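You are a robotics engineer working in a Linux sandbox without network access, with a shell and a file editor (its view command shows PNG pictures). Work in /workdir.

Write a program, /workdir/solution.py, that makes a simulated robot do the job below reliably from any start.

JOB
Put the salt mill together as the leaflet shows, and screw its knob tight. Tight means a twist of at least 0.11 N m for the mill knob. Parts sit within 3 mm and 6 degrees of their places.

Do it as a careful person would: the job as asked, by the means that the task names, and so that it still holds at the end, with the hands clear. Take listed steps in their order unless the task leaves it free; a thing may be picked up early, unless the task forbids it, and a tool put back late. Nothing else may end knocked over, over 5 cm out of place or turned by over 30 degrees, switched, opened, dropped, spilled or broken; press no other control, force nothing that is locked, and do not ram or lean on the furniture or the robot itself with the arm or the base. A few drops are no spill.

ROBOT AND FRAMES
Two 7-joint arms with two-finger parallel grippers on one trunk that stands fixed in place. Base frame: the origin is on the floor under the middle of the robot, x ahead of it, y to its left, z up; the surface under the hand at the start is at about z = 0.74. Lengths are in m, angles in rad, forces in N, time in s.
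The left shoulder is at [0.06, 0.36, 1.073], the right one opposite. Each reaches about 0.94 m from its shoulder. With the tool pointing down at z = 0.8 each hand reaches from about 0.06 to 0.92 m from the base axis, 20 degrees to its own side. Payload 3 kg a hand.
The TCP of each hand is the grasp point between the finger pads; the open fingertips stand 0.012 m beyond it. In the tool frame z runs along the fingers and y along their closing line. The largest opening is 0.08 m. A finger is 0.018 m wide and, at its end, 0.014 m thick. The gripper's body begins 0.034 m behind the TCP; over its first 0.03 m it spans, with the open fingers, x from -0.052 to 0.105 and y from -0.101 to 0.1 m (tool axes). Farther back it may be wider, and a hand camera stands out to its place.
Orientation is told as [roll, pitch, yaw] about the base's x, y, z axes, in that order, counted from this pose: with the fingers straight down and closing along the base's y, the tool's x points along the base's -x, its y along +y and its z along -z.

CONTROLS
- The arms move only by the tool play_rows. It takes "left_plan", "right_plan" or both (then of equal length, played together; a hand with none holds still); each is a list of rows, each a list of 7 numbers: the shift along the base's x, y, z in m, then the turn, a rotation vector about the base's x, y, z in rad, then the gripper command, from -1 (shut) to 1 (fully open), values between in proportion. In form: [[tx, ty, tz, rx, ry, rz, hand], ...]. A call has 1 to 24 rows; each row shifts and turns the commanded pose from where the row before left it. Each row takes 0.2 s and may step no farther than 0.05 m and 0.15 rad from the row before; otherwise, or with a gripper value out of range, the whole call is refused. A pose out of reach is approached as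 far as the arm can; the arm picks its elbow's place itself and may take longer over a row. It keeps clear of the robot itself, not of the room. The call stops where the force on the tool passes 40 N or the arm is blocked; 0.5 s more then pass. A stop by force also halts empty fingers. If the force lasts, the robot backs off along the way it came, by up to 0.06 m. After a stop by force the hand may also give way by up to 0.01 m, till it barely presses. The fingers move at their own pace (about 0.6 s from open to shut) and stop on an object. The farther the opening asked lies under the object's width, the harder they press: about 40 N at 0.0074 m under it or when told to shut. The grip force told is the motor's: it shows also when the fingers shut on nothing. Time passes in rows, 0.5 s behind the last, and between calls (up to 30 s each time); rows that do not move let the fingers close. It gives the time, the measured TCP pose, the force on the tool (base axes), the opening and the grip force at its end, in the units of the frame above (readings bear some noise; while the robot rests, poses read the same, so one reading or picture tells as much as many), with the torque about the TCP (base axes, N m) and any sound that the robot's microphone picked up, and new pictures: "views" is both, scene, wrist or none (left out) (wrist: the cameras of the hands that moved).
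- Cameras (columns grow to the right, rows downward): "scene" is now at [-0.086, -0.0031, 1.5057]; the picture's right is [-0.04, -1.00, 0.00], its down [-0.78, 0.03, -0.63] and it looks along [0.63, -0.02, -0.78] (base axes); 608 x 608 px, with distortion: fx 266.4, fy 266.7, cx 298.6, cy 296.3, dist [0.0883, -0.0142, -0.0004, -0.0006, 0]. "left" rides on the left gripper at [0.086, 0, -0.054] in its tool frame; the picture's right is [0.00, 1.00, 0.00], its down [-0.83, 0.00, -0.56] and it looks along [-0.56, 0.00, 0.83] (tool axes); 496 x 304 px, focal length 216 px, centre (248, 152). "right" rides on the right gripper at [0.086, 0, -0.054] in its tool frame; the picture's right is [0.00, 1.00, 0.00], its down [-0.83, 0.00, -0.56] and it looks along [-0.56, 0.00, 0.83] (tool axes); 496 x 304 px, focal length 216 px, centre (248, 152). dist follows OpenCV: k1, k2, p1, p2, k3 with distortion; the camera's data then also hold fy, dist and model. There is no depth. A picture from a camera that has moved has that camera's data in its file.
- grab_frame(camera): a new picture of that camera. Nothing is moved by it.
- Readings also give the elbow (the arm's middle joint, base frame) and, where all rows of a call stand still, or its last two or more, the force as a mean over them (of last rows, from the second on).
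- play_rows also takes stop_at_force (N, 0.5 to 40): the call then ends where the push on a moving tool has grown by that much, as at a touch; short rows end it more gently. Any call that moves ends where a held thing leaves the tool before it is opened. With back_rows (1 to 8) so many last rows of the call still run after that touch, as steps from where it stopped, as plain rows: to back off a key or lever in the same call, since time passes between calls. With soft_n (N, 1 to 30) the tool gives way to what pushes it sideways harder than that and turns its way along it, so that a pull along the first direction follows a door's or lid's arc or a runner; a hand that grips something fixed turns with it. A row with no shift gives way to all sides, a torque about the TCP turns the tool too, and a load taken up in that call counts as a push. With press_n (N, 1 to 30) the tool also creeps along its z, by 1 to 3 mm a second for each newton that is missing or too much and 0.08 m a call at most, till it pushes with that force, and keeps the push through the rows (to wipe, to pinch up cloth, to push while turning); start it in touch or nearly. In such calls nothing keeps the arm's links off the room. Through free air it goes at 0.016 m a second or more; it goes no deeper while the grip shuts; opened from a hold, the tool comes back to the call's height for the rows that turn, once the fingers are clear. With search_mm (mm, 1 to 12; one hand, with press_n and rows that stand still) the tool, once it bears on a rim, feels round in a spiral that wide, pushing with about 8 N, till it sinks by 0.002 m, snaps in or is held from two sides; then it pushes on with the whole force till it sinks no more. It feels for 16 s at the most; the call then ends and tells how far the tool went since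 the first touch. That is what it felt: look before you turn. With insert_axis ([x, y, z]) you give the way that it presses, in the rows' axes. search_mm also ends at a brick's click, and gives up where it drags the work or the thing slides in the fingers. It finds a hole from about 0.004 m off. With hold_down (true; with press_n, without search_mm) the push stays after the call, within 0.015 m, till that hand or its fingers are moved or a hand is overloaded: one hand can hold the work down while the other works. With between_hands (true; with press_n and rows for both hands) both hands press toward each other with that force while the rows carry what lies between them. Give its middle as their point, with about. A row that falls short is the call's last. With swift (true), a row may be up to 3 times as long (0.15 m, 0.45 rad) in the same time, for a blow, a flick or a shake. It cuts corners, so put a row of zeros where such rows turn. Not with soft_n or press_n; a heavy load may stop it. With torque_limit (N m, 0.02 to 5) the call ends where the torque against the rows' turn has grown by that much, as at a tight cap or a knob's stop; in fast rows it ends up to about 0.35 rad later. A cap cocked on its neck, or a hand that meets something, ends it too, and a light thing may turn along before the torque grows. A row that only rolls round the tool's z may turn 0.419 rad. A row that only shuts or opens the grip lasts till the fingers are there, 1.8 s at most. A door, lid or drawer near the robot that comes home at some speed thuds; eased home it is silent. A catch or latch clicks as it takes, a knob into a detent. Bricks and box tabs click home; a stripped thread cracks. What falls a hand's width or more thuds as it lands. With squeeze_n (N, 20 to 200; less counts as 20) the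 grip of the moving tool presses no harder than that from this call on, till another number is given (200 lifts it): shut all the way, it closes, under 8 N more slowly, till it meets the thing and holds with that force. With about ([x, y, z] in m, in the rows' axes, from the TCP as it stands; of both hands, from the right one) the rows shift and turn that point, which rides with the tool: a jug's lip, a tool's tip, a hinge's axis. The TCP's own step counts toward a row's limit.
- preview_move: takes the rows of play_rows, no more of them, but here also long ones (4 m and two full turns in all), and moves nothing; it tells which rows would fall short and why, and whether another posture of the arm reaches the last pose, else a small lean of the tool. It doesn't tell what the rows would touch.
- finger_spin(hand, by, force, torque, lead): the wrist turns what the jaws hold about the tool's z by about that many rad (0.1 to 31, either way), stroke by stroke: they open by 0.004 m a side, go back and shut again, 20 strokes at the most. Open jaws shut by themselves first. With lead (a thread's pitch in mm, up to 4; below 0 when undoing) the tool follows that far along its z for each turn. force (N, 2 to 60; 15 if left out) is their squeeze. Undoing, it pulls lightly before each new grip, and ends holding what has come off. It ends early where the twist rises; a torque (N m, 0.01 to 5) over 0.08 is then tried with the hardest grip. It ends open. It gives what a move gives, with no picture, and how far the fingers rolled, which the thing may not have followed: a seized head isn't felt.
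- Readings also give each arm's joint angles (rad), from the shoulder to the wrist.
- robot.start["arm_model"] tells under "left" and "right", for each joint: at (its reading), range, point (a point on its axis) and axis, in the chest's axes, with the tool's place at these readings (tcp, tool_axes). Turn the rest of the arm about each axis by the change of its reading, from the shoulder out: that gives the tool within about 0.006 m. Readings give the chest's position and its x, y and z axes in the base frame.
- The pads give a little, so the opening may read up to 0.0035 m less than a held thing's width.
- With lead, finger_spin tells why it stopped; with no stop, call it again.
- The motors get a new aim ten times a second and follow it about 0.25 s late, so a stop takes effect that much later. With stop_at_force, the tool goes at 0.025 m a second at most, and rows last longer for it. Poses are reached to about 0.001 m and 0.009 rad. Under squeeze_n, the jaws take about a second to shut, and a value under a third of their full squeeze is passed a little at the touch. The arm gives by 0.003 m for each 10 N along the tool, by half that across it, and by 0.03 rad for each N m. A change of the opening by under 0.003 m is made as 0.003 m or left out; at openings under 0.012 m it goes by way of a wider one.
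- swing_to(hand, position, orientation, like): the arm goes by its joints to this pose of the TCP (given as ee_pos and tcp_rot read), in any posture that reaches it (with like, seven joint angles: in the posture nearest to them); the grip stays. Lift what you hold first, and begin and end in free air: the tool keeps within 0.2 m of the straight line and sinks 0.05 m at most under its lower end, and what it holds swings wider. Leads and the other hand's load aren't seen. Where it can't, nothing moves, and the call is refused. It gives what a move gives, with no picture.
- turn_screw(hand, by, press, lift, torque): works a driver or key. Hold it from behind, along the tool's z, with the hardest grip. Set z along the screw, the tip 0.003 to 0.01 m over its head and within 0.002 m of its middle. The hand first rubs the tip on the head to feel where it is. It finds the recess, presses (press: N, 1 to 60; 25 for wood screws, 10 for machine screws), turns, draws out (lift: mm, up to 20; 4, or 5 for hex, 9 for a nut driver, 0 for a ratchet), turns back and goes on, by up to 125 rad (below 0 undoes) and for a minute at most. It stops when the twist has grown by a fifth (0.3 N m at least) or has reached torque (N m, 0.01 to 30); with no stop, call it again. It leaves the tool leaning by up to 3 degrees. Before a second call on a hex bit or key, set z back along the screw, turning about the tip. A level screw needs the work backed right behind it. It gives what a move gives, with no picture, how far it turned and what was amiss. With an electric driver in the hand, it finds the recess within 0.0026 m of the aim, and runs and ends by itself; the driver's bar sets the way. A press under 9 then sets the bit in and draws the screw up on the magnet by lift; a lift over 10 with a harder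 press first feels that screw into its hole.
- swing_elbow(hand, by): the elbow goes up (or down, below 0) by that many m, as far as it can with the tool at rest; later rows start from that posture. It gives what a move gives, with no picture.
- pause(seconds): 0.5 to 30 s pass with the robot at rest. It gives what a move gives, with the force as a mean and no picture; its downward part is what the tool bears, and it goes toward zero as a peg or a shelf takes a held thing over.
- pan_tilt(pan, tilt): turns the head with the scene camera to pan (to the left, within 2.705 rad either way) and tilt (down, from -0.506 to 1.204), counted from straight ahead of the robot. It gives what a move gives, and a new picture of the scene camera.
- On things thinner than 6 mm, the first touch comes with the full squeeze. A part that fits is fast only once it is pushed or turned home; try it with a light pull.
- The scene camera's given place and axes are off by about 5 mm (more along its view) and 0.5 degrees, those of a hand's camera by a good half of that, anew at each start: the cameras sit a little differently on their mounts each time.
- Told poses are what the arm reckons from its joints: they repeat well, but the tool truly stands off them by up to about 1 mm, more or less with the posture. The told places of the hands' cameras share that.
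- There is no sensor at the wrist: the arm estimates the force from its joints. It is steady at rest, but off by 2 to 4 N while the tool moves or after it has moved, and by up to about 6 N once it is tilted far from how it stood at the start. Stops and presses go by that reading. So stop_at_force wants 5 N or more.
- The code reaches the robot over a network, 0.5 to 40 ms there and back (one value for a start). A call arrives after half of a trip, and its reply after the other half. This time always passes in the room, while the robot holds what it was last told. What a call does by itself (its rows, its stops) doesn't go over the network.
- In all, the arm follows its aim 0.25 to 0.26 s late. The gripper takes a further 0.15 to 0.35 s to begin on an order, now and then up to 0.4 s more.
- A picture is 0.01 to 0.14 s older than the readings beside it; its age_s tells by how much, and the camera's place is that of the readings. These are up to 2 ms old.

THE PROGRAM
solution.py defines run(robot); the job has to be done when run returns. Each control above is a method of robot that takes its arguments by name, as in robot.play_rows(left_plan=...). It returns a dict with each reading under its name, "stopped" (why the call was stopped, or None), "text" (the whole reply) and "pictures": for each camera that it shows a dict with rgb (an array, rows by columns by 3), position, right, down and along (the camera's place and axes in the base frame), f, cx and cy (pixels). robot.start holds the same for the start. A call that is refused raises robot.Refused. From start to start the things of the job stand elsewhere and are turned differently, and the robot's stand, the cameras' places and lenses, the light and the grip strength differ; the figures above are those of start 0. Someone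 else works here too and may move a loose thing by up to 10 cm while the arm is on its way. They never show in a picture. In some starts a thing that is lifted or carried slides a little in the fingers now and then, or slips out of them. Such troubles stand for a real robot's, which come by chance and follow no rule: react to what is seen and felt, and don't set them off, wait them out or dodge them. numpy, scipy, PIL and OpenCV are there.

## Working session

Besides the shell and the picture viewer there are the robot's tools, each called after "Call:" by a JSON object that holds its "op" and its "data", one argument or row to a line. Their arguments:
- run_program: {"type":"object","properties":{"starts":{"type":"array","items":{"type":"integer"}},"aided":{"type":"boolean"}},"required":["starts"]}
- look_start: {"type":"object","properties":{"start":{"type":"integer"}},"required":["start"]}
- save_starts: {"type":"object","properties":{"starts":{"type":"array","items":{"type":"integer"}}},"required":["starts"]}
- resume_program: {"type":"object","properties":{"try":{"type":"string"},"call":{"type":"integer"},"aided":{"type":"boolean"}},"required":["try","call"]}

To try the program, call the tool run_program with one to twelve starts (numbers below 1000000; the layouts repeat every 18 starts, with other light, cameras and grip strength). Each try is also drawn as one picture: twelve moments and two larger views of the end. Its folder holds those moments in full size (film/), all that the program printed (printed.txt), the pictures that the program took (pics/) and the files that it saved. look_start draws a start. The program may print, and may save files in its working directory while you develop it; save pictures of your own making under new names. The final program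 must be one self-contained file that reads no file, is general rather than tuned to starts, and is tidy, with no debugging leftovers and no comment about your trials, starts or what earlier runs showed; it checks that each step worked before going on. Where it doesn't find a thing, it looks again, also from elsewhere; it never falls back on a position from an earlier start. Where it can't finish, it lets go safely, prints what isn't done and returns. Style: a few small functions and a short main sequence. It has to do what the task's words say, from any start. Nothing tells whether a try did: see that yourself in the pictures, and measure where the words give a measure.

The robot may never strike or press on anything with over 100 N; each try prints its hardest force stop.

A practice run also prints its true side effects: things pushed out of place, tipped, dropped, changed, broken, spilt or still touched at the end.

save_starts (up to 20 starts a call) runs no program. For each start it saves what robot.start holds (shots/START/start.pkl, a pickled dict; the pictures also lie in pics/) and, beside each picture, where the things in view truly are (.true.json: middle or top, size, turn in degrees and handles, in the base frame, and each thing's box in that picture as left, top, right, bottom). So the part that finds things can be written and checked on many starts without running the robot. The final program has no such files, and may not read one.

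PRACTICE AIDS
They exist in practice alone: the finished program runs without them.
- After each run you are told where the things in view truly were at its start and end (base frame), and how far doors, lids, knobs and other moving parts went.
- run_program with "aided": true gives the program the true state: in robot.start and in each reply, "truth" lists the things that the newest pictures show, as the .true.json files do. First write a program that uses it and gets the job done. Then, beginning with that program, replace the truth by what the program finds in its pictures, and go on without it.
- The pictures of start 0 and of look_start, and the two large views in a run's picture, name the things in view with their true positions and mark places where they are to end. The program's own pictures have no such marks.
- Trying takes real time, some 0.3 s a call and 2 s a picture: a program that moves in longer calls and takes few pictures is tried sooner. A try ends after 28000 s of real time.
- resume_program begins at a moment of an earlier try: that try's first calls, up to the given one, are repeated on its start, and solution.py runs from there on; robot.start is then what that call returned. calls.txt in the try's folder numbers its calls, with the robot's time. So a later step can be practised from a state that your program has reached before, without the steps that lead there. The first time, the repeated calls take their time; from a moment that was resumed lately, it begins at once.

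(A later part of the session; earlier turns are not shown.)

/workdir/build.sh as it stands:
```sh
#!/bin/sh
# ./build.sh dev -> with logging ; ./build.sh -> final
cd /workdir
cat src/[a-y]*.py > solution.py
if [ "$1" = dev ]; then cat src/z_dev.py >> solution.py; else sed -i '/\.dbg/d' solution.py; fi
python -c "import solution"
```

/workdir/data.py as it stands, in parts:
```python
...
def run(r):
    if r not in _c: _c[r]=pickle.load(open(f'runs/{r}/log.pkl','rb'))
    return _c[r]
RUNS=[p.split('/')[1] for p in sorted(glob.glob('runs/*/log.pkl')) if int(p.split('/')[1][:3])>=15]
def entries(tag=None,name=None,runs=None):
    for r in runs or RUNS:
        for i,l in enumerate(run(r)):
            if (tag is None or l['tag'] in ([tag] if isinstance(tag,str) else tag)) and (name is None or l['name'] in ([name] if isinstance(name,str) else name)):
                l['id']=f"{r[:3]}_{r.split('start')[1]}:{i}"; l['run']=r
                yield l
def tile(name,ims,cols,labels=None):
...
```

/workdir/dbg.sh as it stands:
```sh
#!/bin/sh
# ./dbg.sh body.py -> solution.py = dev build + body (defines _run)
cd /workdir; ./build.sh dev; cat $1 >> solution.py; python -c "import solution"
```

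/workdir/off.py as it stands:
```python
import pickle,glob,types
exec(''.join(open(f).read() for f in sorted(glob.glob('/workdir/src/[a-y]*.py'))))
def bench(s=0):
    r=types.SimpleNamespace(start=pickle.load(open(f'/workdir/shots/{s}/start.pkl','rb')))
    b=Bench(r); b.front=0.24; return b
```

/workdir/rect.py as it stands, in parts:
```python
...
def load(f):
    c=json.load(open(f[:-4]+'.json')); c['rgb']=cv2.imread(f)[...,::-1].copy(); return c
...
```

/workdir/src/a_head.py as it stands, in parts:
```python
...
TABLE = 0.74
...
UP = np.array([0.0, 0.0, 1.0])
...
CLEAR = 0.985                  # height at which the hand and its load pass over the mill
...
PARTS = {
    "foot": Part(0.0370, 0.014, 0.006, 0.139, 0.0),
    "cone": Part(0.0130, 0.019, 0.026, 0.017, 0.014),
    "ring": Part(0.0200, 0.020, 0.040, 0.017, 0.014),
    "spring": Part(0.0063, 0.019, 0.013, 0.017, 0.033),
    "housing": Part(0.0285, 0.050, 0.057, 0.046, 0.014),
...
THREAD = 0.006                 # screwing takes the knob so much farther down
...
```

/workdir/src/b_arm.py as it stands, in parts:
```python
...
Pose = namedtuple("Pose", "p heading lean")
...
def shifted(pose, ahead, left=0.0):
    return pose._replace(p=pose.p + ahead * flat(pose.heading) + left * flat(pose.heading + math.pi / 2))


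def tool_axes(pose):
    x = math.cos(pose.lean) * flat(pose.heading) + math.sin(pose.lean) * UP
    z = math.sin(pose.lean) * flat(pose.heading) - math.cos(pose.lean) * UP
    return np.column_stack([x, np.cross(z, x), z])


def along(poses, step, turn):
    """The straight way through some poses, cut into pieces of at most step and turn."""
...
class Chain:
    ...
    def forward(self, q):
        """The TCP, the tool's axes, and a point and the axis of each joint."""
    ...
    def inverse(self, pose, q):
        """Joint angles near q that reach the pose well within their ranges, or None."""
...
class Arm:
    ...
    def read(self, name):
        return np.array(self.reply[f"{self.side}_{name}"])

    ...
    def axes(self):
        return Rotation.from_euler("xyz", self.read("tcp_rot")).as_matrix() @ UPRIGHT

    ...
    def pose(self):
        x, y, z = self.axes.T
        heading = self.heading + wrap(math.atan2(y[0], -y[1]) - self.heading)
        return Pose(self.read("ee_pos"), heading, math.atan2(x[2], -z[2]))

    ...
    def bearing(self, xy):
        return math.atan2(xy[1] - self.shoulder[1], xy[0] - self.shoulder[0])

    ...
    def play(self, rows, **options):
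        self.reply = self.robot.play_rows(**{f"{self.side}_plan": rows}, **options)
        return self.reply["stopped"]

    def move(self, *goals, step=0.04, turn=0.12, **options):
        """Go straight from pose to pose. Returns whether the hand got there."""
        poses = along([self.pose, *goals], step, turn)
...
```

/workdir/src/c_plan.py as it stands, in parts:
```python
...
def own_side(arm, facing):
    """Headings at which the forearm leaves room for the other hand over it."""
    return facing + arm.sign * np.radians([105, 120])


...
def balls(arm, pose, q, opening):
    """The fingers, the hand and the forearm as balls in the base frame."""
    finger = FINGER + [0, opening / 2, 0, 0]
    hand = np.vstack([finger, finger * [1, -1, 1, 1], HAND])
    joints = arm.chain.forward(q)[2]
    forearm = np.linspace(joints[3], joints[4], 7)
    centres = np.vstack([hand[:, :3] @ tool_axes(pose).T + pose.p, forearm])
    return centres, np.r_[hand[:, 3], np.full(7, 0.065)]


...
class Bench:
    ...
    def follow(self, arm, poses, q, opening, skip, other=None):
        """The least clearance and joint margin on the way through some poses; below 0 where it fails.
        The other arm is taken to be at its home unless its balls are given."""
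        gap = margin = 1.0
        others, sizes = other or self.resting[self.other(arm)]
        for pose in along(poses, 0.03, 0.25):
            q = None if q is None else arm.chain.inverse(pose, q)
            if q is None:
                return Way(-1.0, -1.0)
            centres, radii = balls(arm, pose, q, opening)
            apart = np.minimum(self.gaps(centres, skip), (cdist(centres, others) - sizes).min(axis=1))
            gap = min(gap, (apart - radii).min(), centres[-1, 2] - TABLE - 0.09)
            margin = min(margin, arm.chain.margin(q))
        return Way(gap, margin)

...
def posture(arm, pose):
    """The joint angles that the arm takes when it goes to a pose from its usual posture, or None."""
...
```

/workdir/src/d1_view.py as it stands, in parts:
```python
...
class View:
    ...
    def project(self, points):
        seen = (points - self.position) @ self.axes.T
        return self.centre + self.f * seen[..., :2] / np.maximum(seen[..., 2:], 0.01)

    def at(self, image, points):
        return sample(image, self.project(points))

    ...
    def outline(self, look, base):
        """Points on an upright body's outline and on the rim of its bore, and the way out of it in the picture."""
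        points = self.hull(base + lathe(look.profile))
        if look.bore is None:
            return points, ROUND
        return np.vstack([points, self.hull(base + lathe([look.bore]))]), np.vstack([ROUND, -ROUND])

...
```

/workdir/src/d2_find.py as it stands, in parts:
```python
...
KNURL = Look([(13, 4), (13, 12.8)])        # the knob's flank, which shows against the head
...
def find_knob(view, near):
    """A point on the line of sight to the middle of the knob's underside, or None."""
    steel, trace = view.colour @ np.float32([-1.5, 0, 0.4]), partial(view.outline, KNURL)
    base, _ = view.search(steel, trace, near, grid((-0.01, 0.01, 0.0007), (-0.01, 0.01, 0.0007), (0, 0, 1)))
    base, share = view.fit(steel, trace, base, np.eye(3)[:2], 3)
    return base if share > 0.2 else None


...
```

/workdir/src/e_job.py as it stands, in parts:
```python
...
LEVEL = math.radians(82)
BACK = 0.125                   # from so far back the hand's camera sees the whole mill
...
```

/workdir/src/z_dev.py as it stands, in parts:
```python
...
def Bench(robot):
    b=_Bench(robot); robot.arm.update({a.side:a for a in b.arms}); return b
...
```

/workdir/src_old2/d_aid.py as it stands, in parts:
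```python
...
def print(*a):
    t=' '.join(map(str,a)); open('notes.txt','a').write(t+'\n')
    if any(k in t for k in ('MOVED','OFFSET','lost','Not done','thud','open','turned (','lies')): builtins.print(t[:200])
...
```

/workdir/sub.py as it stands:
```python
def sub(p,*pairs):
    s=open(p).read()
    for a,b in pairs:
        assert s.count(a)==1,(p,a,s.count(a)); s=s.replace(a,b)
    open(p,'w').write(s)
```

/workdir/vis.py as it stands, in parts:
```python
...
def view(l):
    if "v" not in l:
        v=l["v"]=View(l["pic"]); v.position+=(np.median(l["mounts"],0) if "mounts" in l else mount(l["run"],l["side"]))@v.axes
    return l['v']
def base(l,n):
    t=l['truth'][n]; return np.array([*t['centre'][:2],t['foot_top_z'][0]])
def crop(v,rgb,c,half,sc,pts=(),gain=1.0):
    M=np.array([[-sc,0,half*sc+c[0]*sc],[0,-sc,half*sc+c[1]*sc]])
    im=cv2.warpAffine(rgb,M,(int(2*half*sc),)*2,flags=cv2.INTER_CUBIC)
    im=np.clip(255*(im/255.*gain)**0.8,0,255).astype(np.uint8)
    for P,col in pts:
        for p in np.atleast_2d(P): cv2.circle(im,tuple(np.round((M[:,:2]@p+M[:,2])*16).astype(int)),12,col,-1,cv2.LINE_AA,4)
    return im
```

```bash
cd /workdir && cat vis.py data.py; cat runs/035_start110/printed.txt | head -20
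```

```text
import os
exec(''.join(open('/workdir/src/'+f).read() for f in ['a_head.py','b_arm.py','c_plan.py','d1_view.py']+(['d2_find.py'] if os.path.exists('/workdir/src/d2_find.py') else [])))
from data import *
_m={}
def mount(r,side):
    if (r,side) not in _m:
        res=[mount_error(View(l["pic"]),l['tcp'],l['axes'])[0] for l in run(r) if l['side']==side and l['tag']=='survey']
        _m[r,side]=np.mean(res,0)
    return _m[r,side]
def view(l):
    if "v" not in l:
        v=l["v"]=View(l["pic"]); v.position+=(np.median(l["mounts"],0) if "mounts" in l else mount(l["run"],l["side"]))@v.axes
    return l['v']
def base(l,n):
    t=l['truth'][n]; return np.array([*t['centre'][:2],t['foot_top_z'][0]])
def crop(v,rgb,c,half,sc,pts=(),gain=1.0):
    M=np.array([[-sc,0,half*sc+c[0]*sc],[0,-sc,half*sc+c[1]*sc]])
    im=cv2.warpAffine(rgb,M,(int(2*half*sc),)*2,flags=cv2.INTER_CUBIC)
    im=np.clip(255*(im/255.*gain)**0.8,0,255).astype(np.uint8)
    for P,col in pts:
        for p in np.atleast_2d(P): cv2.circle(im,tuple(np.round((M[:,:2]@p+M[:,2])*16).astype(int)),12,col,-1,cv2.LINE_AA,4)
    return im
import pickle,glob,numpy as np,cv2,re
_c={}
def run(r):
    if r not in _c: _c[r]=pickle.load(open(f'runs/{r}/log.pkl','rb'))
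    return _c[r]
RUNS=[p.split('/')[1] for p in sorted(glob.glob('runs/*/log.pkl')) if int(p.split('/')[1][:3])>=15]
def entries(tag=None,name=None,runs=None):
    for r in runs or RUNS:
        for i,l in enumerate(run(r)):
            if (tag is None or l['tag'] in ([tag] if isinstance(tag,str) else tag)) and (name is None or l['name'] in ([name] if isinstance(name,str) else name)):
                l['id']=f"{r[:3]}_{r.split('start')[1]}:{i}"; l['run']=r
                yield l
def tile(name,ims,cols,labels=None):
    H=max(i.shape[0] for i in ims);W=max(i.shape[1] for i in ims); out=[]
    for k,i in enumerate(ims):
        if i.ndim==2: i=cv2.cvtColor(i,cv2.COLOR_GRAY2RGB)
        i=cv2.copyMakeBorder(np.ascontiguousarray(i),0,H-i.shape[0]+2,0,W-i.shape[1]+2,0)
        if labels: cv2.putText(i,str(labels[k]),(2,11),0,0.4,(255,255,0),1)
        out.append(i)
    while len(out)%cols: out.append(np.zeros_like(out[0]))
    cv2.imwrite(name,np.vstack([np.hstack(out[i:i+cols]) for i in range(0,len(out),cols)])[...,::-1])
69s [7] TROUBLE in [('put_on', 'cone'), ('pick', 'cone'), ('approach', 'cone'), ('sight', 'cone')] Trouble("the cone isn't where it was")
171s cone off square 2.0 z 0.754
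236s     play_rows ['the left forearm leant on something, up to 32 N', 'stopped in row 5 (left hand): the force on the tool passed its limit at 40 N (the readings are from after the stop); the commanded pose is now the measured on
466s     play_rows ['heard: thud', 'stopped in row 4 (left hand): the held thing left the tool; the commanded pose is now the measured one']
466s [49] TROUBLE in [('put_on', 'head'), ('come_to_mill', '')] Trouble('the left hand is stopped on its way')
475s SWING left [0.33 0.62 1.1 ] [-0.47 -0.02 -0.28  2.02 -0.04  1.94 -0.04] [-0.64 -0.02 -0.11  2.02 -0.04  1.94 -0.04] []
482s [49] TROUBLE in [('withdraw', ''), ('put_aside', '')] Trouble('the head slipped out')
544s     play_rows ['heard: thud', 'stopped in row 6 (left hand): the held thing left the tool; the commanded pose is now the measured one']
544s [55] TROUBLE in [('put_on', 'head'), ('pick', 'head')] Trouble("the head isn't in the jaws")
611s [63] SLID? head ([ 0.0006  0.0024 -0.0163], 0.5547)
613s [64] SLID? head ([ 0.0007  0.0028 -0.0146], 0.5577)
873s     play_rows ['left hand out of reach, approached as far as the arm can: row 14 (row 14: joint 2, 7 at its end (1 is at the shoulder); short by 0.001 m and 0.122 rad)']
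875s     play_rows ['left hand out of reach, approached as far as the arm can: row 1 (row 1: joint 2, 7 at its end (1 is at the shoulder); short by 0.001 m and 0.122 rad)']
877s     play_rows ['left hand out of reach, approached as far as the arm can: row 1 (row 1: joint 2, 7 at its end (1 is at the shoulder); short by 0.001 m and 0.122 rad)']
878s [76] TROUBLE in [('screw_knob', '')] Trouble("the knob isn't all the way down")
888s SWING left [0.33 0.62 1.1 ] [-0.54 -0.57 -0.2   2.54 -0.12  1.17  0.04] [-0.55 -0.57 -0.2   2.54 -0.12  1.17  0.03] []
952s SWING left [0.33 0.62 1.1 ] [-0.54 -0.58 -0.2   2.54 -0.12  1.16  0.04] [-0.55 -0.57 -0.2   2.54 -0.12  1.17  0.03] []
1034s [92] TROUBLE in [('screw_knob', '')] Trouble("the knob isn't all the way down")
1101s SWING left [0.33 0.62 1.1 ] [-0.54 -0.58 -0.2   2.54 -0.12  1.16  0.04] [-0.55 -0.57 -0.2   2.54 -0.12  1.17  0.03] []
1169s     play_rows ['stopped in row 4 (left hand): the held thing left the tool; the commanded pose is now the measured one']
```

```bash
cd /workdir && cat > t_knob2.py <<'EOF'
from vis import *
import sys
ims=[];lab=[]
for l in entries('locate_knob',runs=[r for r in RUNS if r[:3] in sys.argv[1:]]):
    v=view(l); t=l['truth']['knob']; b=base(l,'knob')
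    near=at(l['truth']['foot']['centre'],TABLE+PARTS['knob'].seat-THREAD/2)
    p=find_knob(v,near)
    pts=[(v.project(v.outline(KNURL,b)[0]),(0,255,0))]
    if p is not None: pts.append((v.dbg[0],(255,0,0)))
    ims.append(crop(v,l['pic']['rgb'],v.project(b+.01*UP),45,2.6,pts[:]if len(ims)%2==0 else [],1.2)); lab.append(f"{l['id']} {b[2]}")
tile('/tmp/a.png',ims[:10]+ims[-36:-28]+ims[-12:-6],6,lab[:10]+lab[-36:-28]+lab[-12:-6])
print(len(ims))
EOF
python t_knob2.py 035; grep -n -B12 -A12 "leant" runs/035_start110/notes.txt | cut -c1-330
```

```text
58
38-196s     [20] sight foot -> 0.0008 right ([ 0.5652 -0.0707  0.9849] h147 l45) w0.0392 | [0.46, -0.002] z0.74 t0 y-14.0
39-196s    [20] come_to_mill  -> (right ([ 0.5652 -0.0707  0.9849] h147 l45) w0.0392, ([ 0.4594 -0.0023  0.985 ] h147 l45))  | [0.46, -0.002] z0.74 t0 y-14.0
40-198s     [21] find_tip  -> [ 0.4599 -0.0026]  | [0.46, -0.002] z0.74 t0 y-14.0
41-198s     [21] find_held ring -> ([-0.0002 -0.0005 -0.017 ], 0.4709)  | [0.464, -0.077] z0.921 t0 y131.0
42-200s     [22] find_tip  -> [ 0.4603 -0.0018]  | [0.46, -0.002] z0.74 t0 y-14.0
43-200s     [22] find_held ring -> ([-0.0004 -0.0003 -0.017 ], 0.4014)  | [0.53, 0.024] z0.921 t0 y131.0
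44-200s     [22] aim  -> ([ 0.4605 -0.0019  0.92  ] h147 l45) right ([0.5303 0.0235 0.9382] h147 l45) w0.0392 | [0.53, 0.024] z0.921 t0 y131.0
45-211s    [22] thread  -> None right ([ 0.4606 -0.0014  0.8131] h147 l45) w0.0392 | [0.461, -0.001] z0.796 t0 y131.0
46-214s   [22] put_on ring -> None  | [0.459, -0.002] z0.754 t0 y130.0
47-218s   [23] find_seat ring -> 0.0036  | [0.459, -0.002] z0.754 t0 y130.0
48-218s   [23] check_seat ring -> None  | [0.459, -0.002] z0.754 t0 y130.0
49-234s      [24] sight spring -> 0.0013 left ([ 0.6979 -0.0324  0.985 ] h28 l45) w0.0389 | [0.698, -0.032] z0.74 t0 y143.0
50:236s     play_rows ['the left forearm leant on something, up to 32 N', 'stopped in row 5 (left hand): the force on the tool passed its limit at 40 N (the readings are from after the stop); the commanded pose is now the measured one']
51:237s     pause ['the left forearm leant on something, up to 5 N']
52-237s      [25] sight spring -> 0.0006 left ([ 0.6992 -0.0315  0.8291] h28 l45) w0.0389 | [0.698, -0.032] z0.74 t0 y143.0
53:238s     play_rows ['the left forearm leant on something, up to 24 N']
54-240s     [25] approach spring -> (left ([ 0.6984 -0.0318  0.8011] h28 l45) w0.0389, ([ 0.6981 -0.0318  0.757 ] h28 l45))  | [0.698, -0.032] z0.74 t0 y143.0
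55-251s    [25] pick spring -> left ([ 0.6977 -0.0325  0.9851] h29 l45) w0.0119  | [0.697, -0.033] z0.968 t0 y142.0
56-256s     [26] sight foot -> 0.0009 left ([ 0.3553 -0.0699  0.9846] h33 l45) w0.0119 | [0.46, -0.001] z0.74 t0 y-13.0
57-256s    [26] come_to_mill  -> (left ([ 0.3553 -0.0699  0.9846] h33 l45) w0.0119, ([ 0.4599 -0.0013  0.985 ] h33 l45))  | [0.46, -0.001] z0.74 t0 y-13.0
58-258s     [27] find_tip  -> [ 0.4596 -0.0006]  | [0.46, -0.001] z0.74 t0 y-13.0
59-258s     [27] find_held spring -> ([-0.      0.0002 -0.017 ], 0.6706)  | [0.389, 0.025] z0.921 t0 y146.0
60-260s     [28] find_tip  -> [ 0.4601 -0.0006]  | [0.46, -0.001] z0.74 t0 y-13.0
61-260s     [28] find_held spring -> ([-0.0003 -0.0003 -0.017 ], 0.6805)  | [0.455, -0.077] z0.92 t0 y146.0
62-260s     [28] aim  -> ([ 4.601e-01 -3.000e-04  9.200e-01] h33 l45) left ([ 0.4551 -0.0764  0.9377] h33 l45) w0.0119 | [0.455, -0.077] z0.92 t0 y146.0
63-270s    [28] thread  -> None left ([ 4.598e-01 -2.000e-04  8.130e-01] h33 l45) w0.0119 | [0.459, 0.0] z0.795 t0 y146.0
64-272s   [28] put_on spring -> None  | [0.459, 0.0] z0.773 t0 y137.0
65-275s   [29] find_seat spring -> 0.0035  | [0.459, 0.0] z0.773 t0 y137.0
```

View /tmp/a.png

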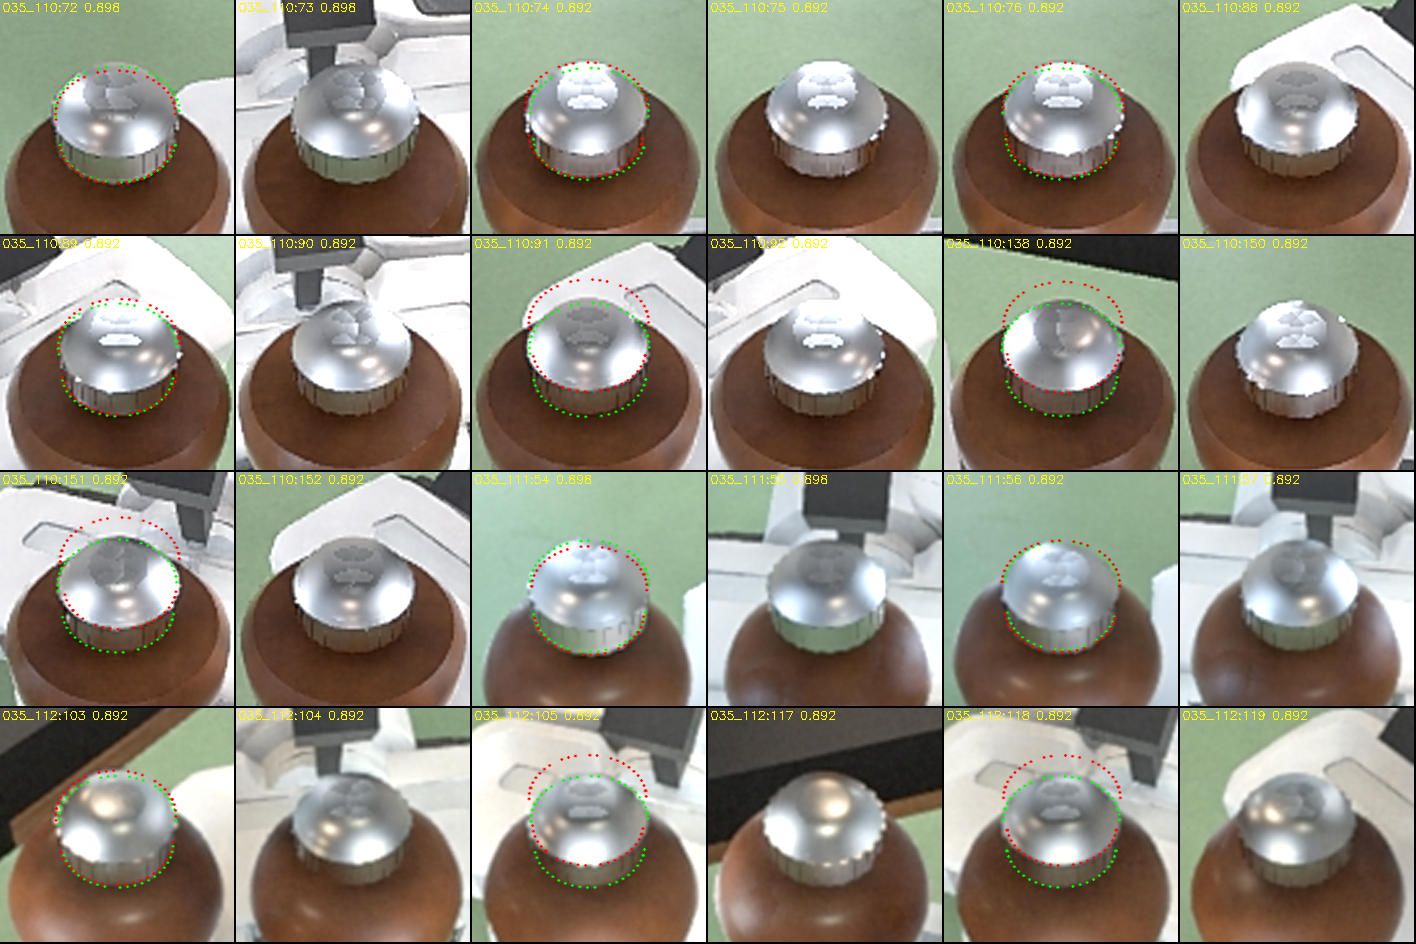

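```bash
cd /workdir
grep -n -E "^\s*1[0-9][0-9]\b" runs/035_start110/calls.txt | sed -n 35,62p | cut -c1-160; grep -E "head" runs/035_start110/notes.txt | cut -c1-220 | tail -32
```

```text
134:134 178.6 s grab_frame
135:135 179.4 s play_rows
136:136 180.2 s play_rows
137:137 180.9 s play_rows
138:138 181.7 s play_rows
139:139 184.2 s play_rows
140:140 185.0 s play_rows
141:141 185.7 s play_rows
142:142 186.5 s play_rows
143:143 187.2 s play_rows
144:144 189.5 s play_rows
145:145 190.5 s pause
146:146 192.7 s play_rows
147:147 194.7 s play_rows
148:148 195.7 s pause
149:149 195.8 s grab_frame
150:150 197.0 s play_rows
151:151 198.0 s pause
152:152 198.1 s grab_frame
153:153 199.5 s play_rows
154:154 200.5 s pause
155:155 200.6 s grab_frame
156:156 202.3 s play_rows
157:157 203.2 s play_rows
158:158 204.7 s play_rows
159:159 205.5 s play_rows
160:160 206.2 s play_rows
161:161 211.4 s play_rows
27s   [3] find_parts  -> {barrel:([0.7225 0.0975], 0.9999), spring:([ 0.6975 -0.0325], 0.9983), plate:([ 0.5775 -0.445 ], 0.9943), head:([0.6175 0.1125], 0.9825), ring:([ 0.4575 -0.1575], 0.9795), housing:([ 0.7175 -0.34
103s   [11] find_parts  -> {barrel:([0.7225 0.0975], 0.9999), plate:([ 0.5775 -0.445 ], 0.9925), ring:([ 0.46   -0.1575], 0.9914), spring:([ 0.7    -0.0325], 0.9912), head:([0.6175 0.1125], 0.9849), housing:([ 0.7175 -0.
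448s      [48] sight head -> 0.0002 left ([0.6177 0.1122 0.9859] h216 l45) w0.0796 | [0.618, 0.113] z0.74 t0 y86.0
451s      [49] sight head -> 0.0012 left ([0.6173 0.1128 0.8013] h216 l45) w0.0796 | [0.618, 0.113] z0.74 t0 y86.0
454s     [49] approach head -> (left ([0.6177 0.113  0.8022] h216 l45) w0.0796, ([0.6179 0.1135 0.757 ] h216 l45))  | [0.618, 0.113] z0.74 t0 y86.0
465s    [49] pick head -> left ([0.6181 0.1137 0.9849] h216 l45) w0.0570  | [0.617, 0.113] z0.967 t0 y86.0
466s [49] TROUBLE in [('put_on', 'head'), ('come_to_mill', '')] Trouble('the left hand is stopped on its way')
482s [49] TROUBLE in [('withdraw', ''), ('put_aside', '')] Trouble('the head slipped out')
515s   [53] find_parts  -> {foot:([ 0.46 -0.  ], 0.9911), head:([0.57 0.07], 0.9728), knob:([ 0.575 -0.27 ], 0.9445)}  | [0.46, -0.001] z0.74 t0 y-13.0
528s      [54] sight head -> 0.0011 left ([0.5695 0.0702 0.9845] h241 l45) w0.0801 | [0.57, 0.07] z0.74 t0 y96.0
530s      [55] sight head -> 0.0015 left ([0.5691 0.0694 0.8026] h240 l45) w0.0801 | [0.57, 0.07] z0.74 t0 y96.0
534s     [55] approach head -> (left ([0.5696 0.0717 0.802 ] h241 l45) w0.0801, ([0.57   0.0706 0.757 ] h240 l45))  | [0.57, 0.07] z0.74 t0 y96.0
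544s [55] TROUBLE in [('put_on', 'head'), ('pick', 'head')] Trouble("the head isn't in the jaws")
576s   [59] find_parts  -> {foot:([ 0.46 -0.  ], 0.9942), head:([0.5275 0.14  ], 0.9788), knob:([ 0.575  -0.2725], 0.9531)}  | [0.46, -0.001] z0.74 t0 y-13.0
588s      [60] sight head -> 0.0014 left ([0.5276 0.1397 0.9854] h185 l45) w0.0796 | [0.528, 0.141] z0.74 t180 y-43.0
591s      [61] sight head -> 0.0020 left ([0.5284 0.1411 0.8021] h185 l45) w0.0796 | [0.528, 0.141] z0.74 t180 y-43.0
592s     [61] approach head -> (left ([0.5305 0.141  0.802 ] h185 l45) w0.0796, ([0.5306 0.141  0.757 ] h185 l45))  | [0.528, 0.141] z0.74 t180 y-43.0
603s    [61] pick head -> left ([0.5308 0.1409 0.9849] h185 l45) w0.0572  | [0.529, 0.141] z0.968 t180 y-43.0
611s     [63] find_held head -> ([ 0.0006  0.0024 -0.0163], 0.5547)  | [0.392, -0.03] z0.921 t180 y-149.0
611s [63] SLID? head ([ 0.0006  0.0024 -0.0163], 0.5547)
613s     [64] find_held head -> ([ 0.0007  0.0028 -0.0146], 0.5577)  | [0.51, -0.054] z0.92 t179 y-149.0
613s [64] SLID? head ([ 0.0007  0.0028 -0.0146], 0.5577)
622s   [64] put_on head -> None  | [0.46, -0.001] z0.866 t180 y-149.0
625s   [65] find_seat head -> 0.0037  | [0.46, -0.001] z0.866 t180 y-149.0
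625s   [65] check_seat head -> None  | [0.46, -0.001] z0.866 t180 y-149.0
```

```bash
cd /workdir && awk '$2>228 && $2<242' runs/035_start110/calls.txt; cat > body.py <<'EOF'
def _run(robot):
    b=Bench(robot); arm=b.arms[0]; arm.heading=0.5
    print(arm.pose, arm.read('joint angles'), arm.read('elbow'))
    q=arm.read('joint angles'); print('model',arm.chain.forward(q)[2].round(3)); print('posture',posture(arm,arm.pose).round(2), arm.chain.forward(posture(arm,arm.pose))[2][3].round(3))
    r=robot.pan_tilt(pan=0.15,tilt=1.0); cv2.imwrite('scene_dbg.png',r['pictures']['scene']['rgb'][...,::-1])
EOF
./dbg.sh body.py
```

```text
169 229.1 s play_rows
170 231.0 s play_rows
171 232.3 s play_rows
172 233.1 s play_rows
173 234.1 s pause
174 234.2 s grab_frame
175 235.9 s play_rows
176 237.0 s pause
177 237.0 s grab_frame
178 238.3 s play_rows
179 239.0 s play_rows
180 239.8 s play_rows
181 240.5 s play_rows
```

Call:
{"op": "resume_program", "data": {
  "try": "035_start110",
  "call": 175,
  "aided": true
}}

```text
start 110: the program ran to its end; ended at 237 s after 1 calls; force stops 1, the hardest at 40 N; side effects: mill foot is still touched; picture: runs/036_start110/film.png
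truly, at the start (base frame, m): mill foot middle [0.662, -0.186, 0.821], turned -41.0 degrees; grinding cone middle [0.598, -0.061, 0.749], turned 8.0 degrees; grinding ring middle [0.46, -0.157, 0.75], turned 132.0 degrees; mill spring middle [0.698, -0.032, 0.749], turned 143.0 degrees; mill housing middle [0.717, -0.344, 0.765], turned 54.0 degrees; clear barrel middle [0.723, 0.098, 0.77], turned -86.0 degrees; barrel plate middle [0.578, -0.444, 0.747], turned 17.0 degrees; mill head middle [0.618, 0.113, 0.753], turned 86.0 degrees; mill knob middle [0.575, -0.271, 0.749], turned 125.0 degrees; salt mill leaflet middle [0.88, -0.01, 0.873], turned -95.0 degrees
truly, at the end (base frame, m): mill foot middle [0.46, -0.002, 0.822], turned -14.0 degrees; grinding cone middle [0.46, -0.002, 0.764], turned -13.0 degrees; grinding ring middle [0.459, -0.002, 0.764], turned 130.0 degrees; mill spring middle [0.698, -0.032, 0.749], turned 143.0 degrees; mill housing middle [0.717, -0.344, 0.765], turned 54.0 degrees; clear barrel middle [0.723, 0.098, 0.77], turned -86.0 degrees; barrel plate middle [0.578, -0.444, 0.747], turned 17.0 degrees; mill head middle [0.618, 0.113, 0.753], turned 86.0 degrees; mill knob middle [0.575, -0.271, 0.749], turned 125.0 degrees; salt mill leaflet middle [0.88, -0.01, 0.873], turned -95.0 degrees
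Pose(p=array([ 0.6992, -0.0317,  0.829 ]), heading=0.493592653589793, lean=0.784) [ 0.934  0.899 -0.37   1.524 -0.819  0.627 -1.262] [0.26   0.1398 1.2091]
model [[ 0.06   0.36   1.073]
 [ 0.06   0.36   1.073]
 [ 0.207  0.161  1.27 ]
 [ 0.259  0.14   1.21 ]
 [ 0.548 -0.018  0.995]
 [ 0.548 -0.018  0.995]
 [ 0.637 -0.065  0.9  ]]
posture [ 0.65  0.86 -0.    1.49 -1.14  0.78 -1.14] [0.293 0.181 1.216]
end 0 pictures {'cone': 0.754, 'spring': 0.74}
```

```bash
cd /workdir && ls runs/036_start110 runs/036_start110/film; python - <<'EOF'
import cv2,numpy as np,glob
a=cv2.imread('/workdir/runs/036_start110/scene_dbg.png'); f=cv2.imread('/workdir/runs/036_start110/film.png'); print(a.shape,f.shape)
h=f.shape[0]; b=f[int(h*0.55):]; b=cv2.resize(b,None,fx=608/b.shape[0],fy=608/b.shape[0])
cv2.imwrite('/tmp/a.png',np.hstack([a,b]))
EOF
```

```text
runs/036_start110:
calls.txt
film
film.png
log.pkl
notes.txt
pics
printed.txt
scene_dbg.png
solution.py

runs/036_start110/film:
00_0s.png
01_18s.png
02_38s.png
03_55s.png
04_77s.png
05_93s.png
06_109s.png
07_127s.png
08_154s.png
09_184s.png
10_216s.png
11_237s.png
(608, 608, 3) (1000, 1280, 3)
```

View /tmp/a.png

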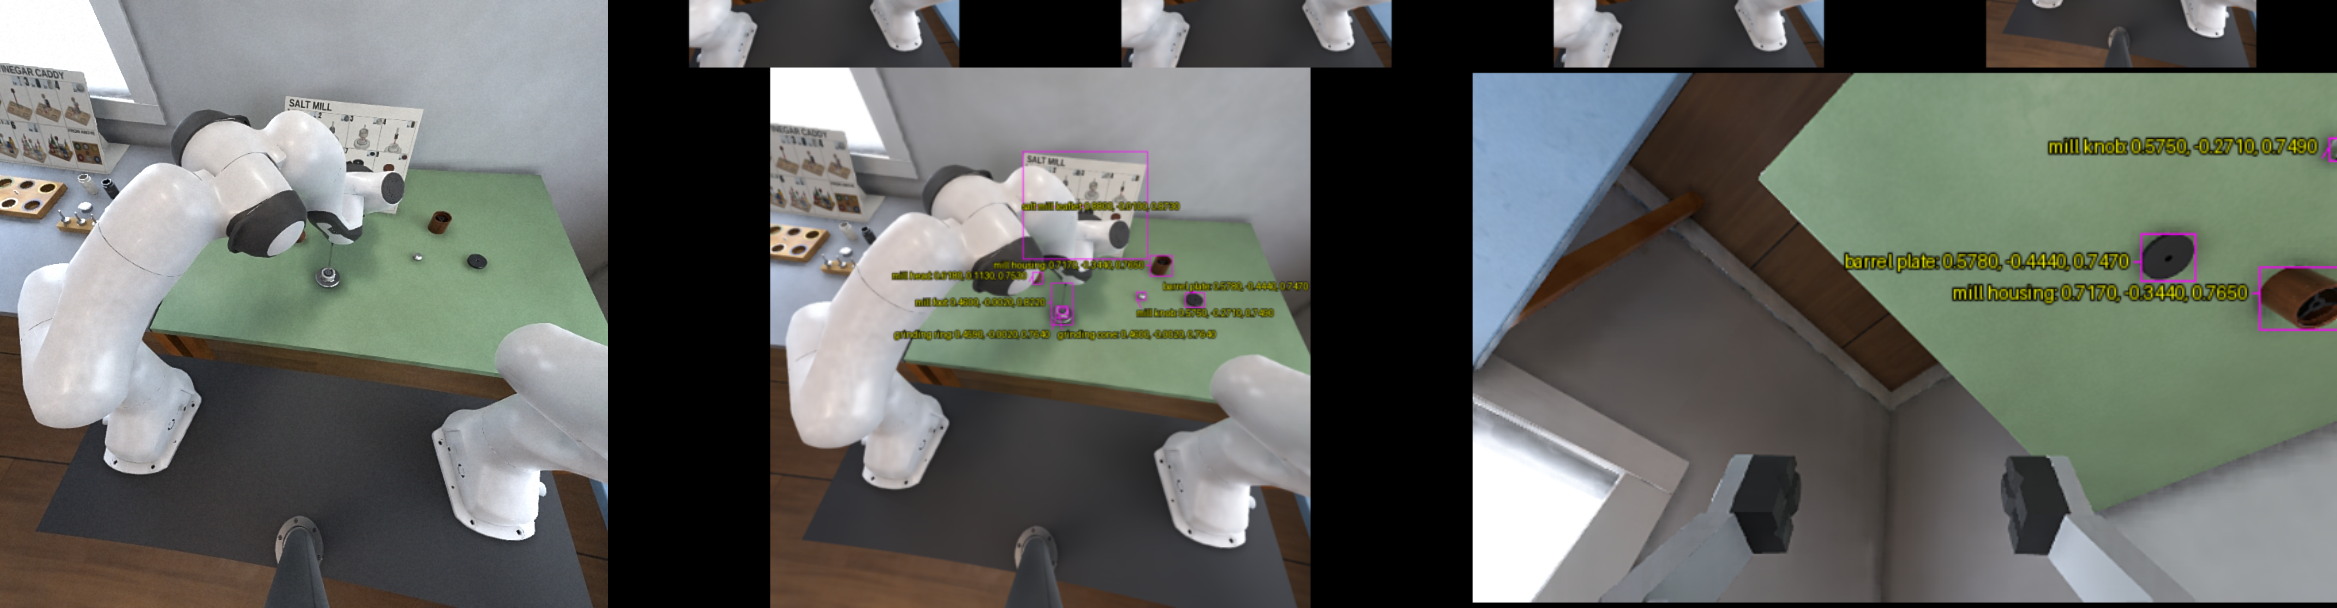

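```bash
cd /workdir && cat > /tmp/t.py <<'EOF'
exec(open('/workdir/off.py').read())
b=bench(2); arm=b.arms[0]
q=np.array([ 0.934,0.899,-0.37,1.524,-0.819,0.627,-1.262])
tcp,tool,pts,ax=arm.chain.forward(q); tip=np.array([.46,-.002,.903])
z=(pts[4]-pts[3]); print(ax[4],ax[5]); d=tip-pts[4]
print('tip in link5: along',d@ax[4],'side',d@ax[5],'third',d@np.cross(ax[4],ax[5]))
print(arm.chain.axes, b.arms[1].chain.axes)
EOF
python /tmp/t.py
```

```text
[-0.65690458  0.28067205  0.69978538] [0.73836061 0.05156182 0.67243214]
tip in link5: along -0.0022158245857713753 side -0.12588843307745784 third 0.024362711174333623
[[ 0.00000000e+00  0.00000000e+00 -1.00000000e+00]
 [ 4.67970416e-01  8.83744131e-01  0.00000000e+00]
 [-3.46710074e-01  1.83605335e-01 -9.19826726e-01]
 [ 5.44499820e-01  8.37899723e-01 -3.79999875e-02]
 [-7.76404519e-01  5.20603030e-01  3.55202067e-01]
 [ 5.56890539e-01  8.30585888e-01 -9.99983010e-05]
 [ 0.00000000e+00  1.99999996e-04  9.99999980e-01]] [[ 0.00000000e+00  0.00000000e+00  1.00000000e+00]
 [ 1.01701529e-01  9.94814957e-01  0.00000000e+00]
 [-5.74022795e-01  5.87023311e-02  8.16732433e-01]
 [ 1.08794710e-01  9.94051665e-01  4.99975689e-03]
 [ 9.02374138e-01 -9.65972316e-02 -4.19987963e-01]
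 [ 1.06501345e-01  9.94312558e-01  0.00000000e+00]
 [ 7.99999740e-04 -9.99999675e-05 -9.99999675e-01]]
```

```bash
cd /workdir && cat > /tmp/t.py <<'EOF'
exec(open('/workdir/off.py').read())
ims=[]
for s in (0,2,5):
    st=pickle.load(open(f'/workdir/shots/{s}/start.pkl','rb')); b=bench(s); P=st['pictures']['scene']; im=P['rgb'].copy()
    A=np.array([P[k] for k in('right','down','along')])
    def pr(p):
        c=(p-np.array(P['position']))@A.T; K=np.array([[P['f'],0,P['cx']],[0,P['f'],P['cy']],[0,0,1.]])
        return tuple(cv2.projectPoints(c[None],np.zeros(3),np.zeros(3),K,np.array(P['dist']))[0].ravel().round().astype(int))
    for arm in b.arms:
        _,_,pts,ax=arm.chain.forward(arm.read('joint angles'))
        for k,col in((0,(0,0,255)),(-.12,(255,0,0)),(.12,(0,200,0))):
            for t in(0,.3): cv2.circle(im,pr(pts[4]+t*(pts[3]-pts[4])+k*ax[5]),3,col,-1)
    ims.append(im[:400])
cv2.imwrite('/tmp/a.png',np.hstack(ims)[...,::-1])
EOF
python /tmp/t.py
```

```text
(no output)
```

View /tmp/a.png

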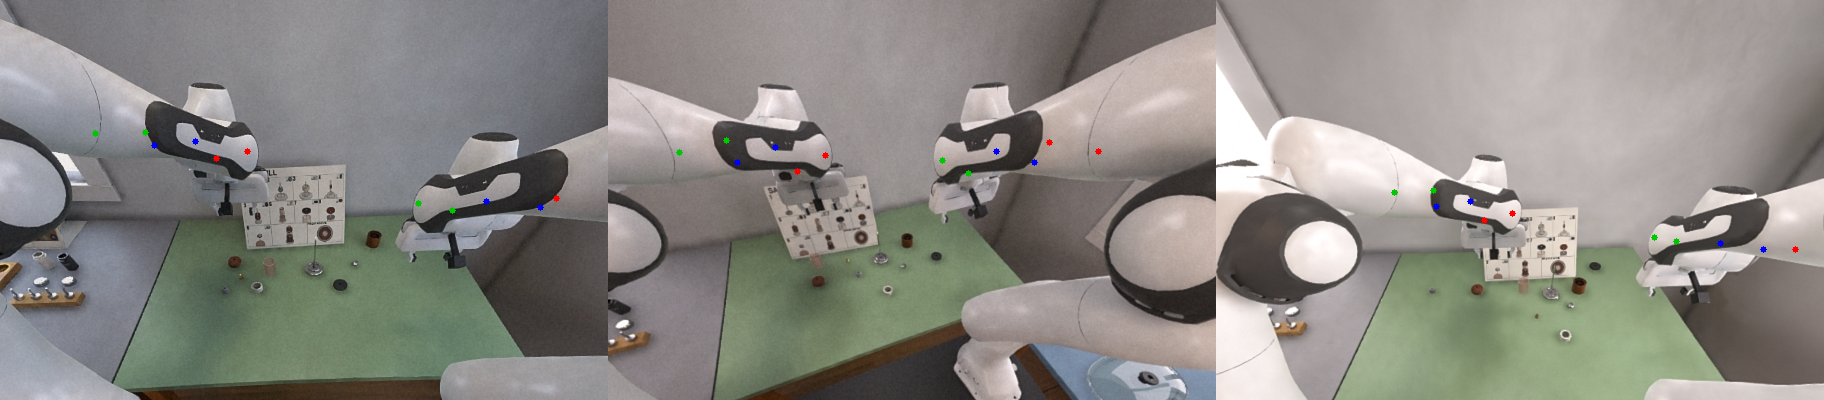

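```bash
cd /workdir
python - <<'EOF'
from sub import sub
sub('src/c_plan.py',
('''    joints = arm.chain.forward(q)[2]
    forearm = np.linspace(joints[3], joints[4], 7)
    centres = np.vstack([hand[:, :3] @ tool_axes(pose).T + pose.p, forearm])
    return centres, np.r_[hand[:, 3], np.full(7, 0.065)]
''','''    _, _, joints, axes = arm.chain.forward(q)
    forearm = np.linspace(joints[3], joints[4], 7)
    bulge = forearm[3:] - 0.08 * arm.sign * axes[5]        # it reaches round the inner side of the wrist
    centres = np.vstack([hand[:, :3] @ tool_axes(pose).T + pose.p, forearm, bulge])
    return centres, np.r_[hand[:, 3], np.full(11, 0.065)]
'''),
('centres[-1, 2] - TABLE - 0.09)','centres[-11:, 2].min() - TABLE - 0.08)'))
sub('src/b_arm.py',
('''        self.reply = self.robot.play_rows(**{f"{self.side}_plan": rows}, **options)
        return self.reply["stopped"]
''','''        self.reply = self.robot.play_rows(**{f"{self.side}_plan": rows}, **options)
        if "left the tool" in (self.reply["stopped"] or ""):
            self.load = None
        return self.reply["stopped"]
'''))
EOF
cat > /tmp/t.py <<'EOF'
exec(open('/workdir/off.py').read())
b=bench(2); z=TABLE+.06
for xy in [(.46,0),(.36,-.09),(.44,.12),(.55,0),(.5,-.15),(.36,.1),(.4,.15)]:
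    b.places={'foot':np.array(xy)}; b.built=list(PARTS)[1:]
    for arm in b.arms:
        for h in own_side(arm,arm.bearing(xy)+math.pi):
            poses=[shifted(Pose(at(xy,zz),h,LEVEL),a) for a,zz in[(-BACK,CLEAR),(-.09,z),(0,z)]]
            q=posture(arm,poses[0]); w=b.follow(arm,poses,q,.08,['foot'])
            for p in along(poses,.03,.25): q=None if q is None else arm.chain.inverse(p,q)
            print(xy,arm.side,round(math.degrees(h)),np.round(w,3),None if q is None else (balls(arm,poses[-1],q,.08)[0][[-5,-1],2]-TABLE).round(3))
EOF
python /tmp/t.py
cat > t_inv2.py <<'EOF'
from vis import *
import sys
ims=[];lab=[]
for a in sys.argv[3:]:
    r,idx=a.split(':'); r=[x for x in RUNS if x.startswith(r.split('_')[0]) and x.endswith('start'+r.split('_')[1])][0]
    for i in map(int,idx.split(',')):
        l=run(r)[i]; n=l['name']; v=view(l); t=l['truth'][n]
        xy=t['centre'][:2] if n in l['seen'] else l['tcp'][:2]
        c=at(xy,TABLE+PARTS[n].height*.7); half=max(PARTS[n].radius*1.5,.02)*v.f/((c-v.position)@v.axes[2])
        ims.append(crop(v,l['pic']['rgb'],v.project(c),half,int(sys.argv[2])/2/half,[],1.3)); lab.append(f"{a.split(':')[0]}:{i} {n} t{t['tilt']} l{math.degrees(l['lean']):.0f}")
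tile('/tmp/a.png',ims,int(sys.argv[1]),lab)
EOF
python - <<'EOF'
import sys; sys.path.insert(0,'/workdir')
from data import *
for r in RUNS:
    if r[:3] in('033','034'):
        print(r,' '.join(f"{i}:{l['name'][:4]}/{l['tag'][:3]}/{l['truth'].get(l['name'],{}).get('tilt') if l['name'] in l['seen'] else '?'}" for i,l in enumerate(run(r)) if l['name']))
EOF
```

```text
(0.46, 0) left 243 [0.09  0.923] [0.17  0.198]
(0.46, 0) left 258 [0.093 0.67 ] [0.173 0.194]
(0.46, 0) right 117 [0.09  0.923] [0.17  0.198]
(0.46, 0) right 102 [0.093 0.67 ] [0.173 0.194]
(0.36, -0.09) left 229 [0.09 0.92] [0.17  0.199]
(0.36, -0.09) left 244 [0.093 0.677] [0.173 0.194]
(0.36, -0.09) right 117 [0.094 0.63 ] [0.175 0.187]
(0.36, -0.09) right 102 [0.096 0.372] [0.176 0.18 ]
(0.44, 0.12) left 253 [0.093 0.733] [0.174 0.191]
(0.44, 0.12) left 268 [0.095 0.463] [0.175 0.185]
(0.44, 0.12) right 127 [0.085 0.805] [0.166 0.203]
(0.44, 0.12) right 112 [0.089 0.872] [0.169 0.199]
(0.55, 0) left 249 [0.085 0.813] [0.166 0.203]
(0.55, 0) left 264 [0.09 0.86] [0.17  0.199]
(0.55, 0) right 111 [0.085 0.813] [0.166 0.203]
(0.55, 0) right 96 [0.09 0.86] [0.17  0.199]
(0.5, -0.15) left 236 [0.079 0.68 ] [0.16  0.206]
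(0.5, -0.15) left 251 [0.085 0.811] [0.165 0.203]
(0.5, -0.15) right 101 [0.092 0.827] [0.172 0.194]
(0.5, -0.15) right 86 [0.094 0.547] [0.174 0.189]
(0.36, 0.1) left 244 [0.095 0.616] [0.175 0.186]
(0.36, 0.1) left 259 [0.096 0.36 ] [0.176 0.18 ]
(0.36, 0.1) right 132 [0.089 0.907] [0.17  0.199]
(0.36, 0.1) right 117 [0.092 0.698] [0.172 0.195]
(0.4, 0.15) left 253 [0.095 0.622] [0.175 0.187]
(0.4, 0.15) left 268 [0.096 0.364] [0.176 0.18 ]
(0.4, 0.15) right 131 [0.085 0.804] [0.165 0.203]
(0.4, 0.15) right 116 [0.089 0.874] [0.169 0.199]
033_start3 4:cone/lyi/113 5:cone/lyi/113 6:cone/lyi/113 7:ring/odd/90 8:ring/odd/90 9:ring/odd/90 10:ring/odd/90 11:ring/odd/90 12:ring/odd/90 13:spri/lyi/90 14:spri/lyi/90 15:spri/lyi/90 16:knob/lyi/180 17:knob/lyi/180 18:knob/lyi/180 19:hous/lyi/90 20:hous/lyi/90 21:hous/lyi/90 22:barr/lyi/90 23:barr/lyi/90 24:barr/lyi/90 35:cone/lyi/113 36:cone/lyi/113 37:cone/lyi/113 38:cone/inv/165 39:cone/inv/165 40:cone/inv/165
033_start9 4:cone/lyi/90 5:cone/lyi/90 6:cone/lyi/90 7:ring/lyi/90 8:ring/lyi/90 9:ring/lyi/90 10:spri/lyi/90 11:spri/lyi/90 12:spri/lyi/90 13:knob/lyi/90 14:knob/lyi/90 15:knob/lyi/90 16:hous/lyi/90 17:hous/lyi/90 18:hous/lyi/90 19:barr/lyi/90 20:barr/lyi/90 21:barr/lyi/90 32:cone/lyi/90 33:cone/lyi/90 34:cone/lyi/90 35:cone/odd/90 36:cone/odd/90 37:cone/odd/90 38:cone/lyi/90 39:cone/lyi/90 40:cone/lyi/90 41:cone/inv/180 42:cone/inv/180 43:cone/inv/180 44:ring/lyi/90 45:ring/lyi/90 46:ring/lyi/90 47:ring/odd/90 48:ring/odd/90 49:ring/odd/90 50:ring/lyi/90 51:ring/lyi/90 52:ring/lyi/90 53:ring/odd/90 54:ring/odd/90 55:ring/odd/90 56:knob/lyi/90 57:knob/lyi/90 58:knob/lyi/90
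034_start2 4:foot/sig/0 5:foot/sig/0 6:ring/exa/0 7:ring/exa/90 8:ring/exa/90 9:ring/exa/? 10:ring/inv/? 11:ring/inv/? 12:hous/exa/? 13:hous/exa/? 14:hous/exa/? 15:barr/exa/?
034_start9 4:ring/exa/0 5:ring/exa/90 6:ring/exa/? 7:ring/inv/? 8:ring/inv/? 9:hous/exa/? 10:hous/exa/? 11:hous/exa/? 12:hous/exa/? 13:hous/inv/? 14:hous/inv/? 15:barr/exa/? 16:barr/exa/? 17:barr/exa/? 18:barr/exa/? 19:barr/exa/? 20:barr/exa/? 21:barr/exa/? 22:barr/inv/? 23:barr/inv/? 24:plat/exa/? 25:plat/exa/? 26:plat/exa/? 27:plat/inv/? 28:plat/inv/? 29:head/exa/? 30:head/exa/? 31:head/exa/? 32:head/inv/? 33:head/inv/? 34:knob/exa/? 35:knob/exa/? 36:knob/exa/? 37:knob/exa/? 38:knob/exa/? 39:knob/inv/? 40:knob/inv/?
```

```bash
cd /workdir && python t_inv2.py 6 260 034_9:4,6,7,8 034_2:6,9,10,11,7 034_9:5 033_9:7,8,9,44,45,46,50,51
```

```text
(no output)
```

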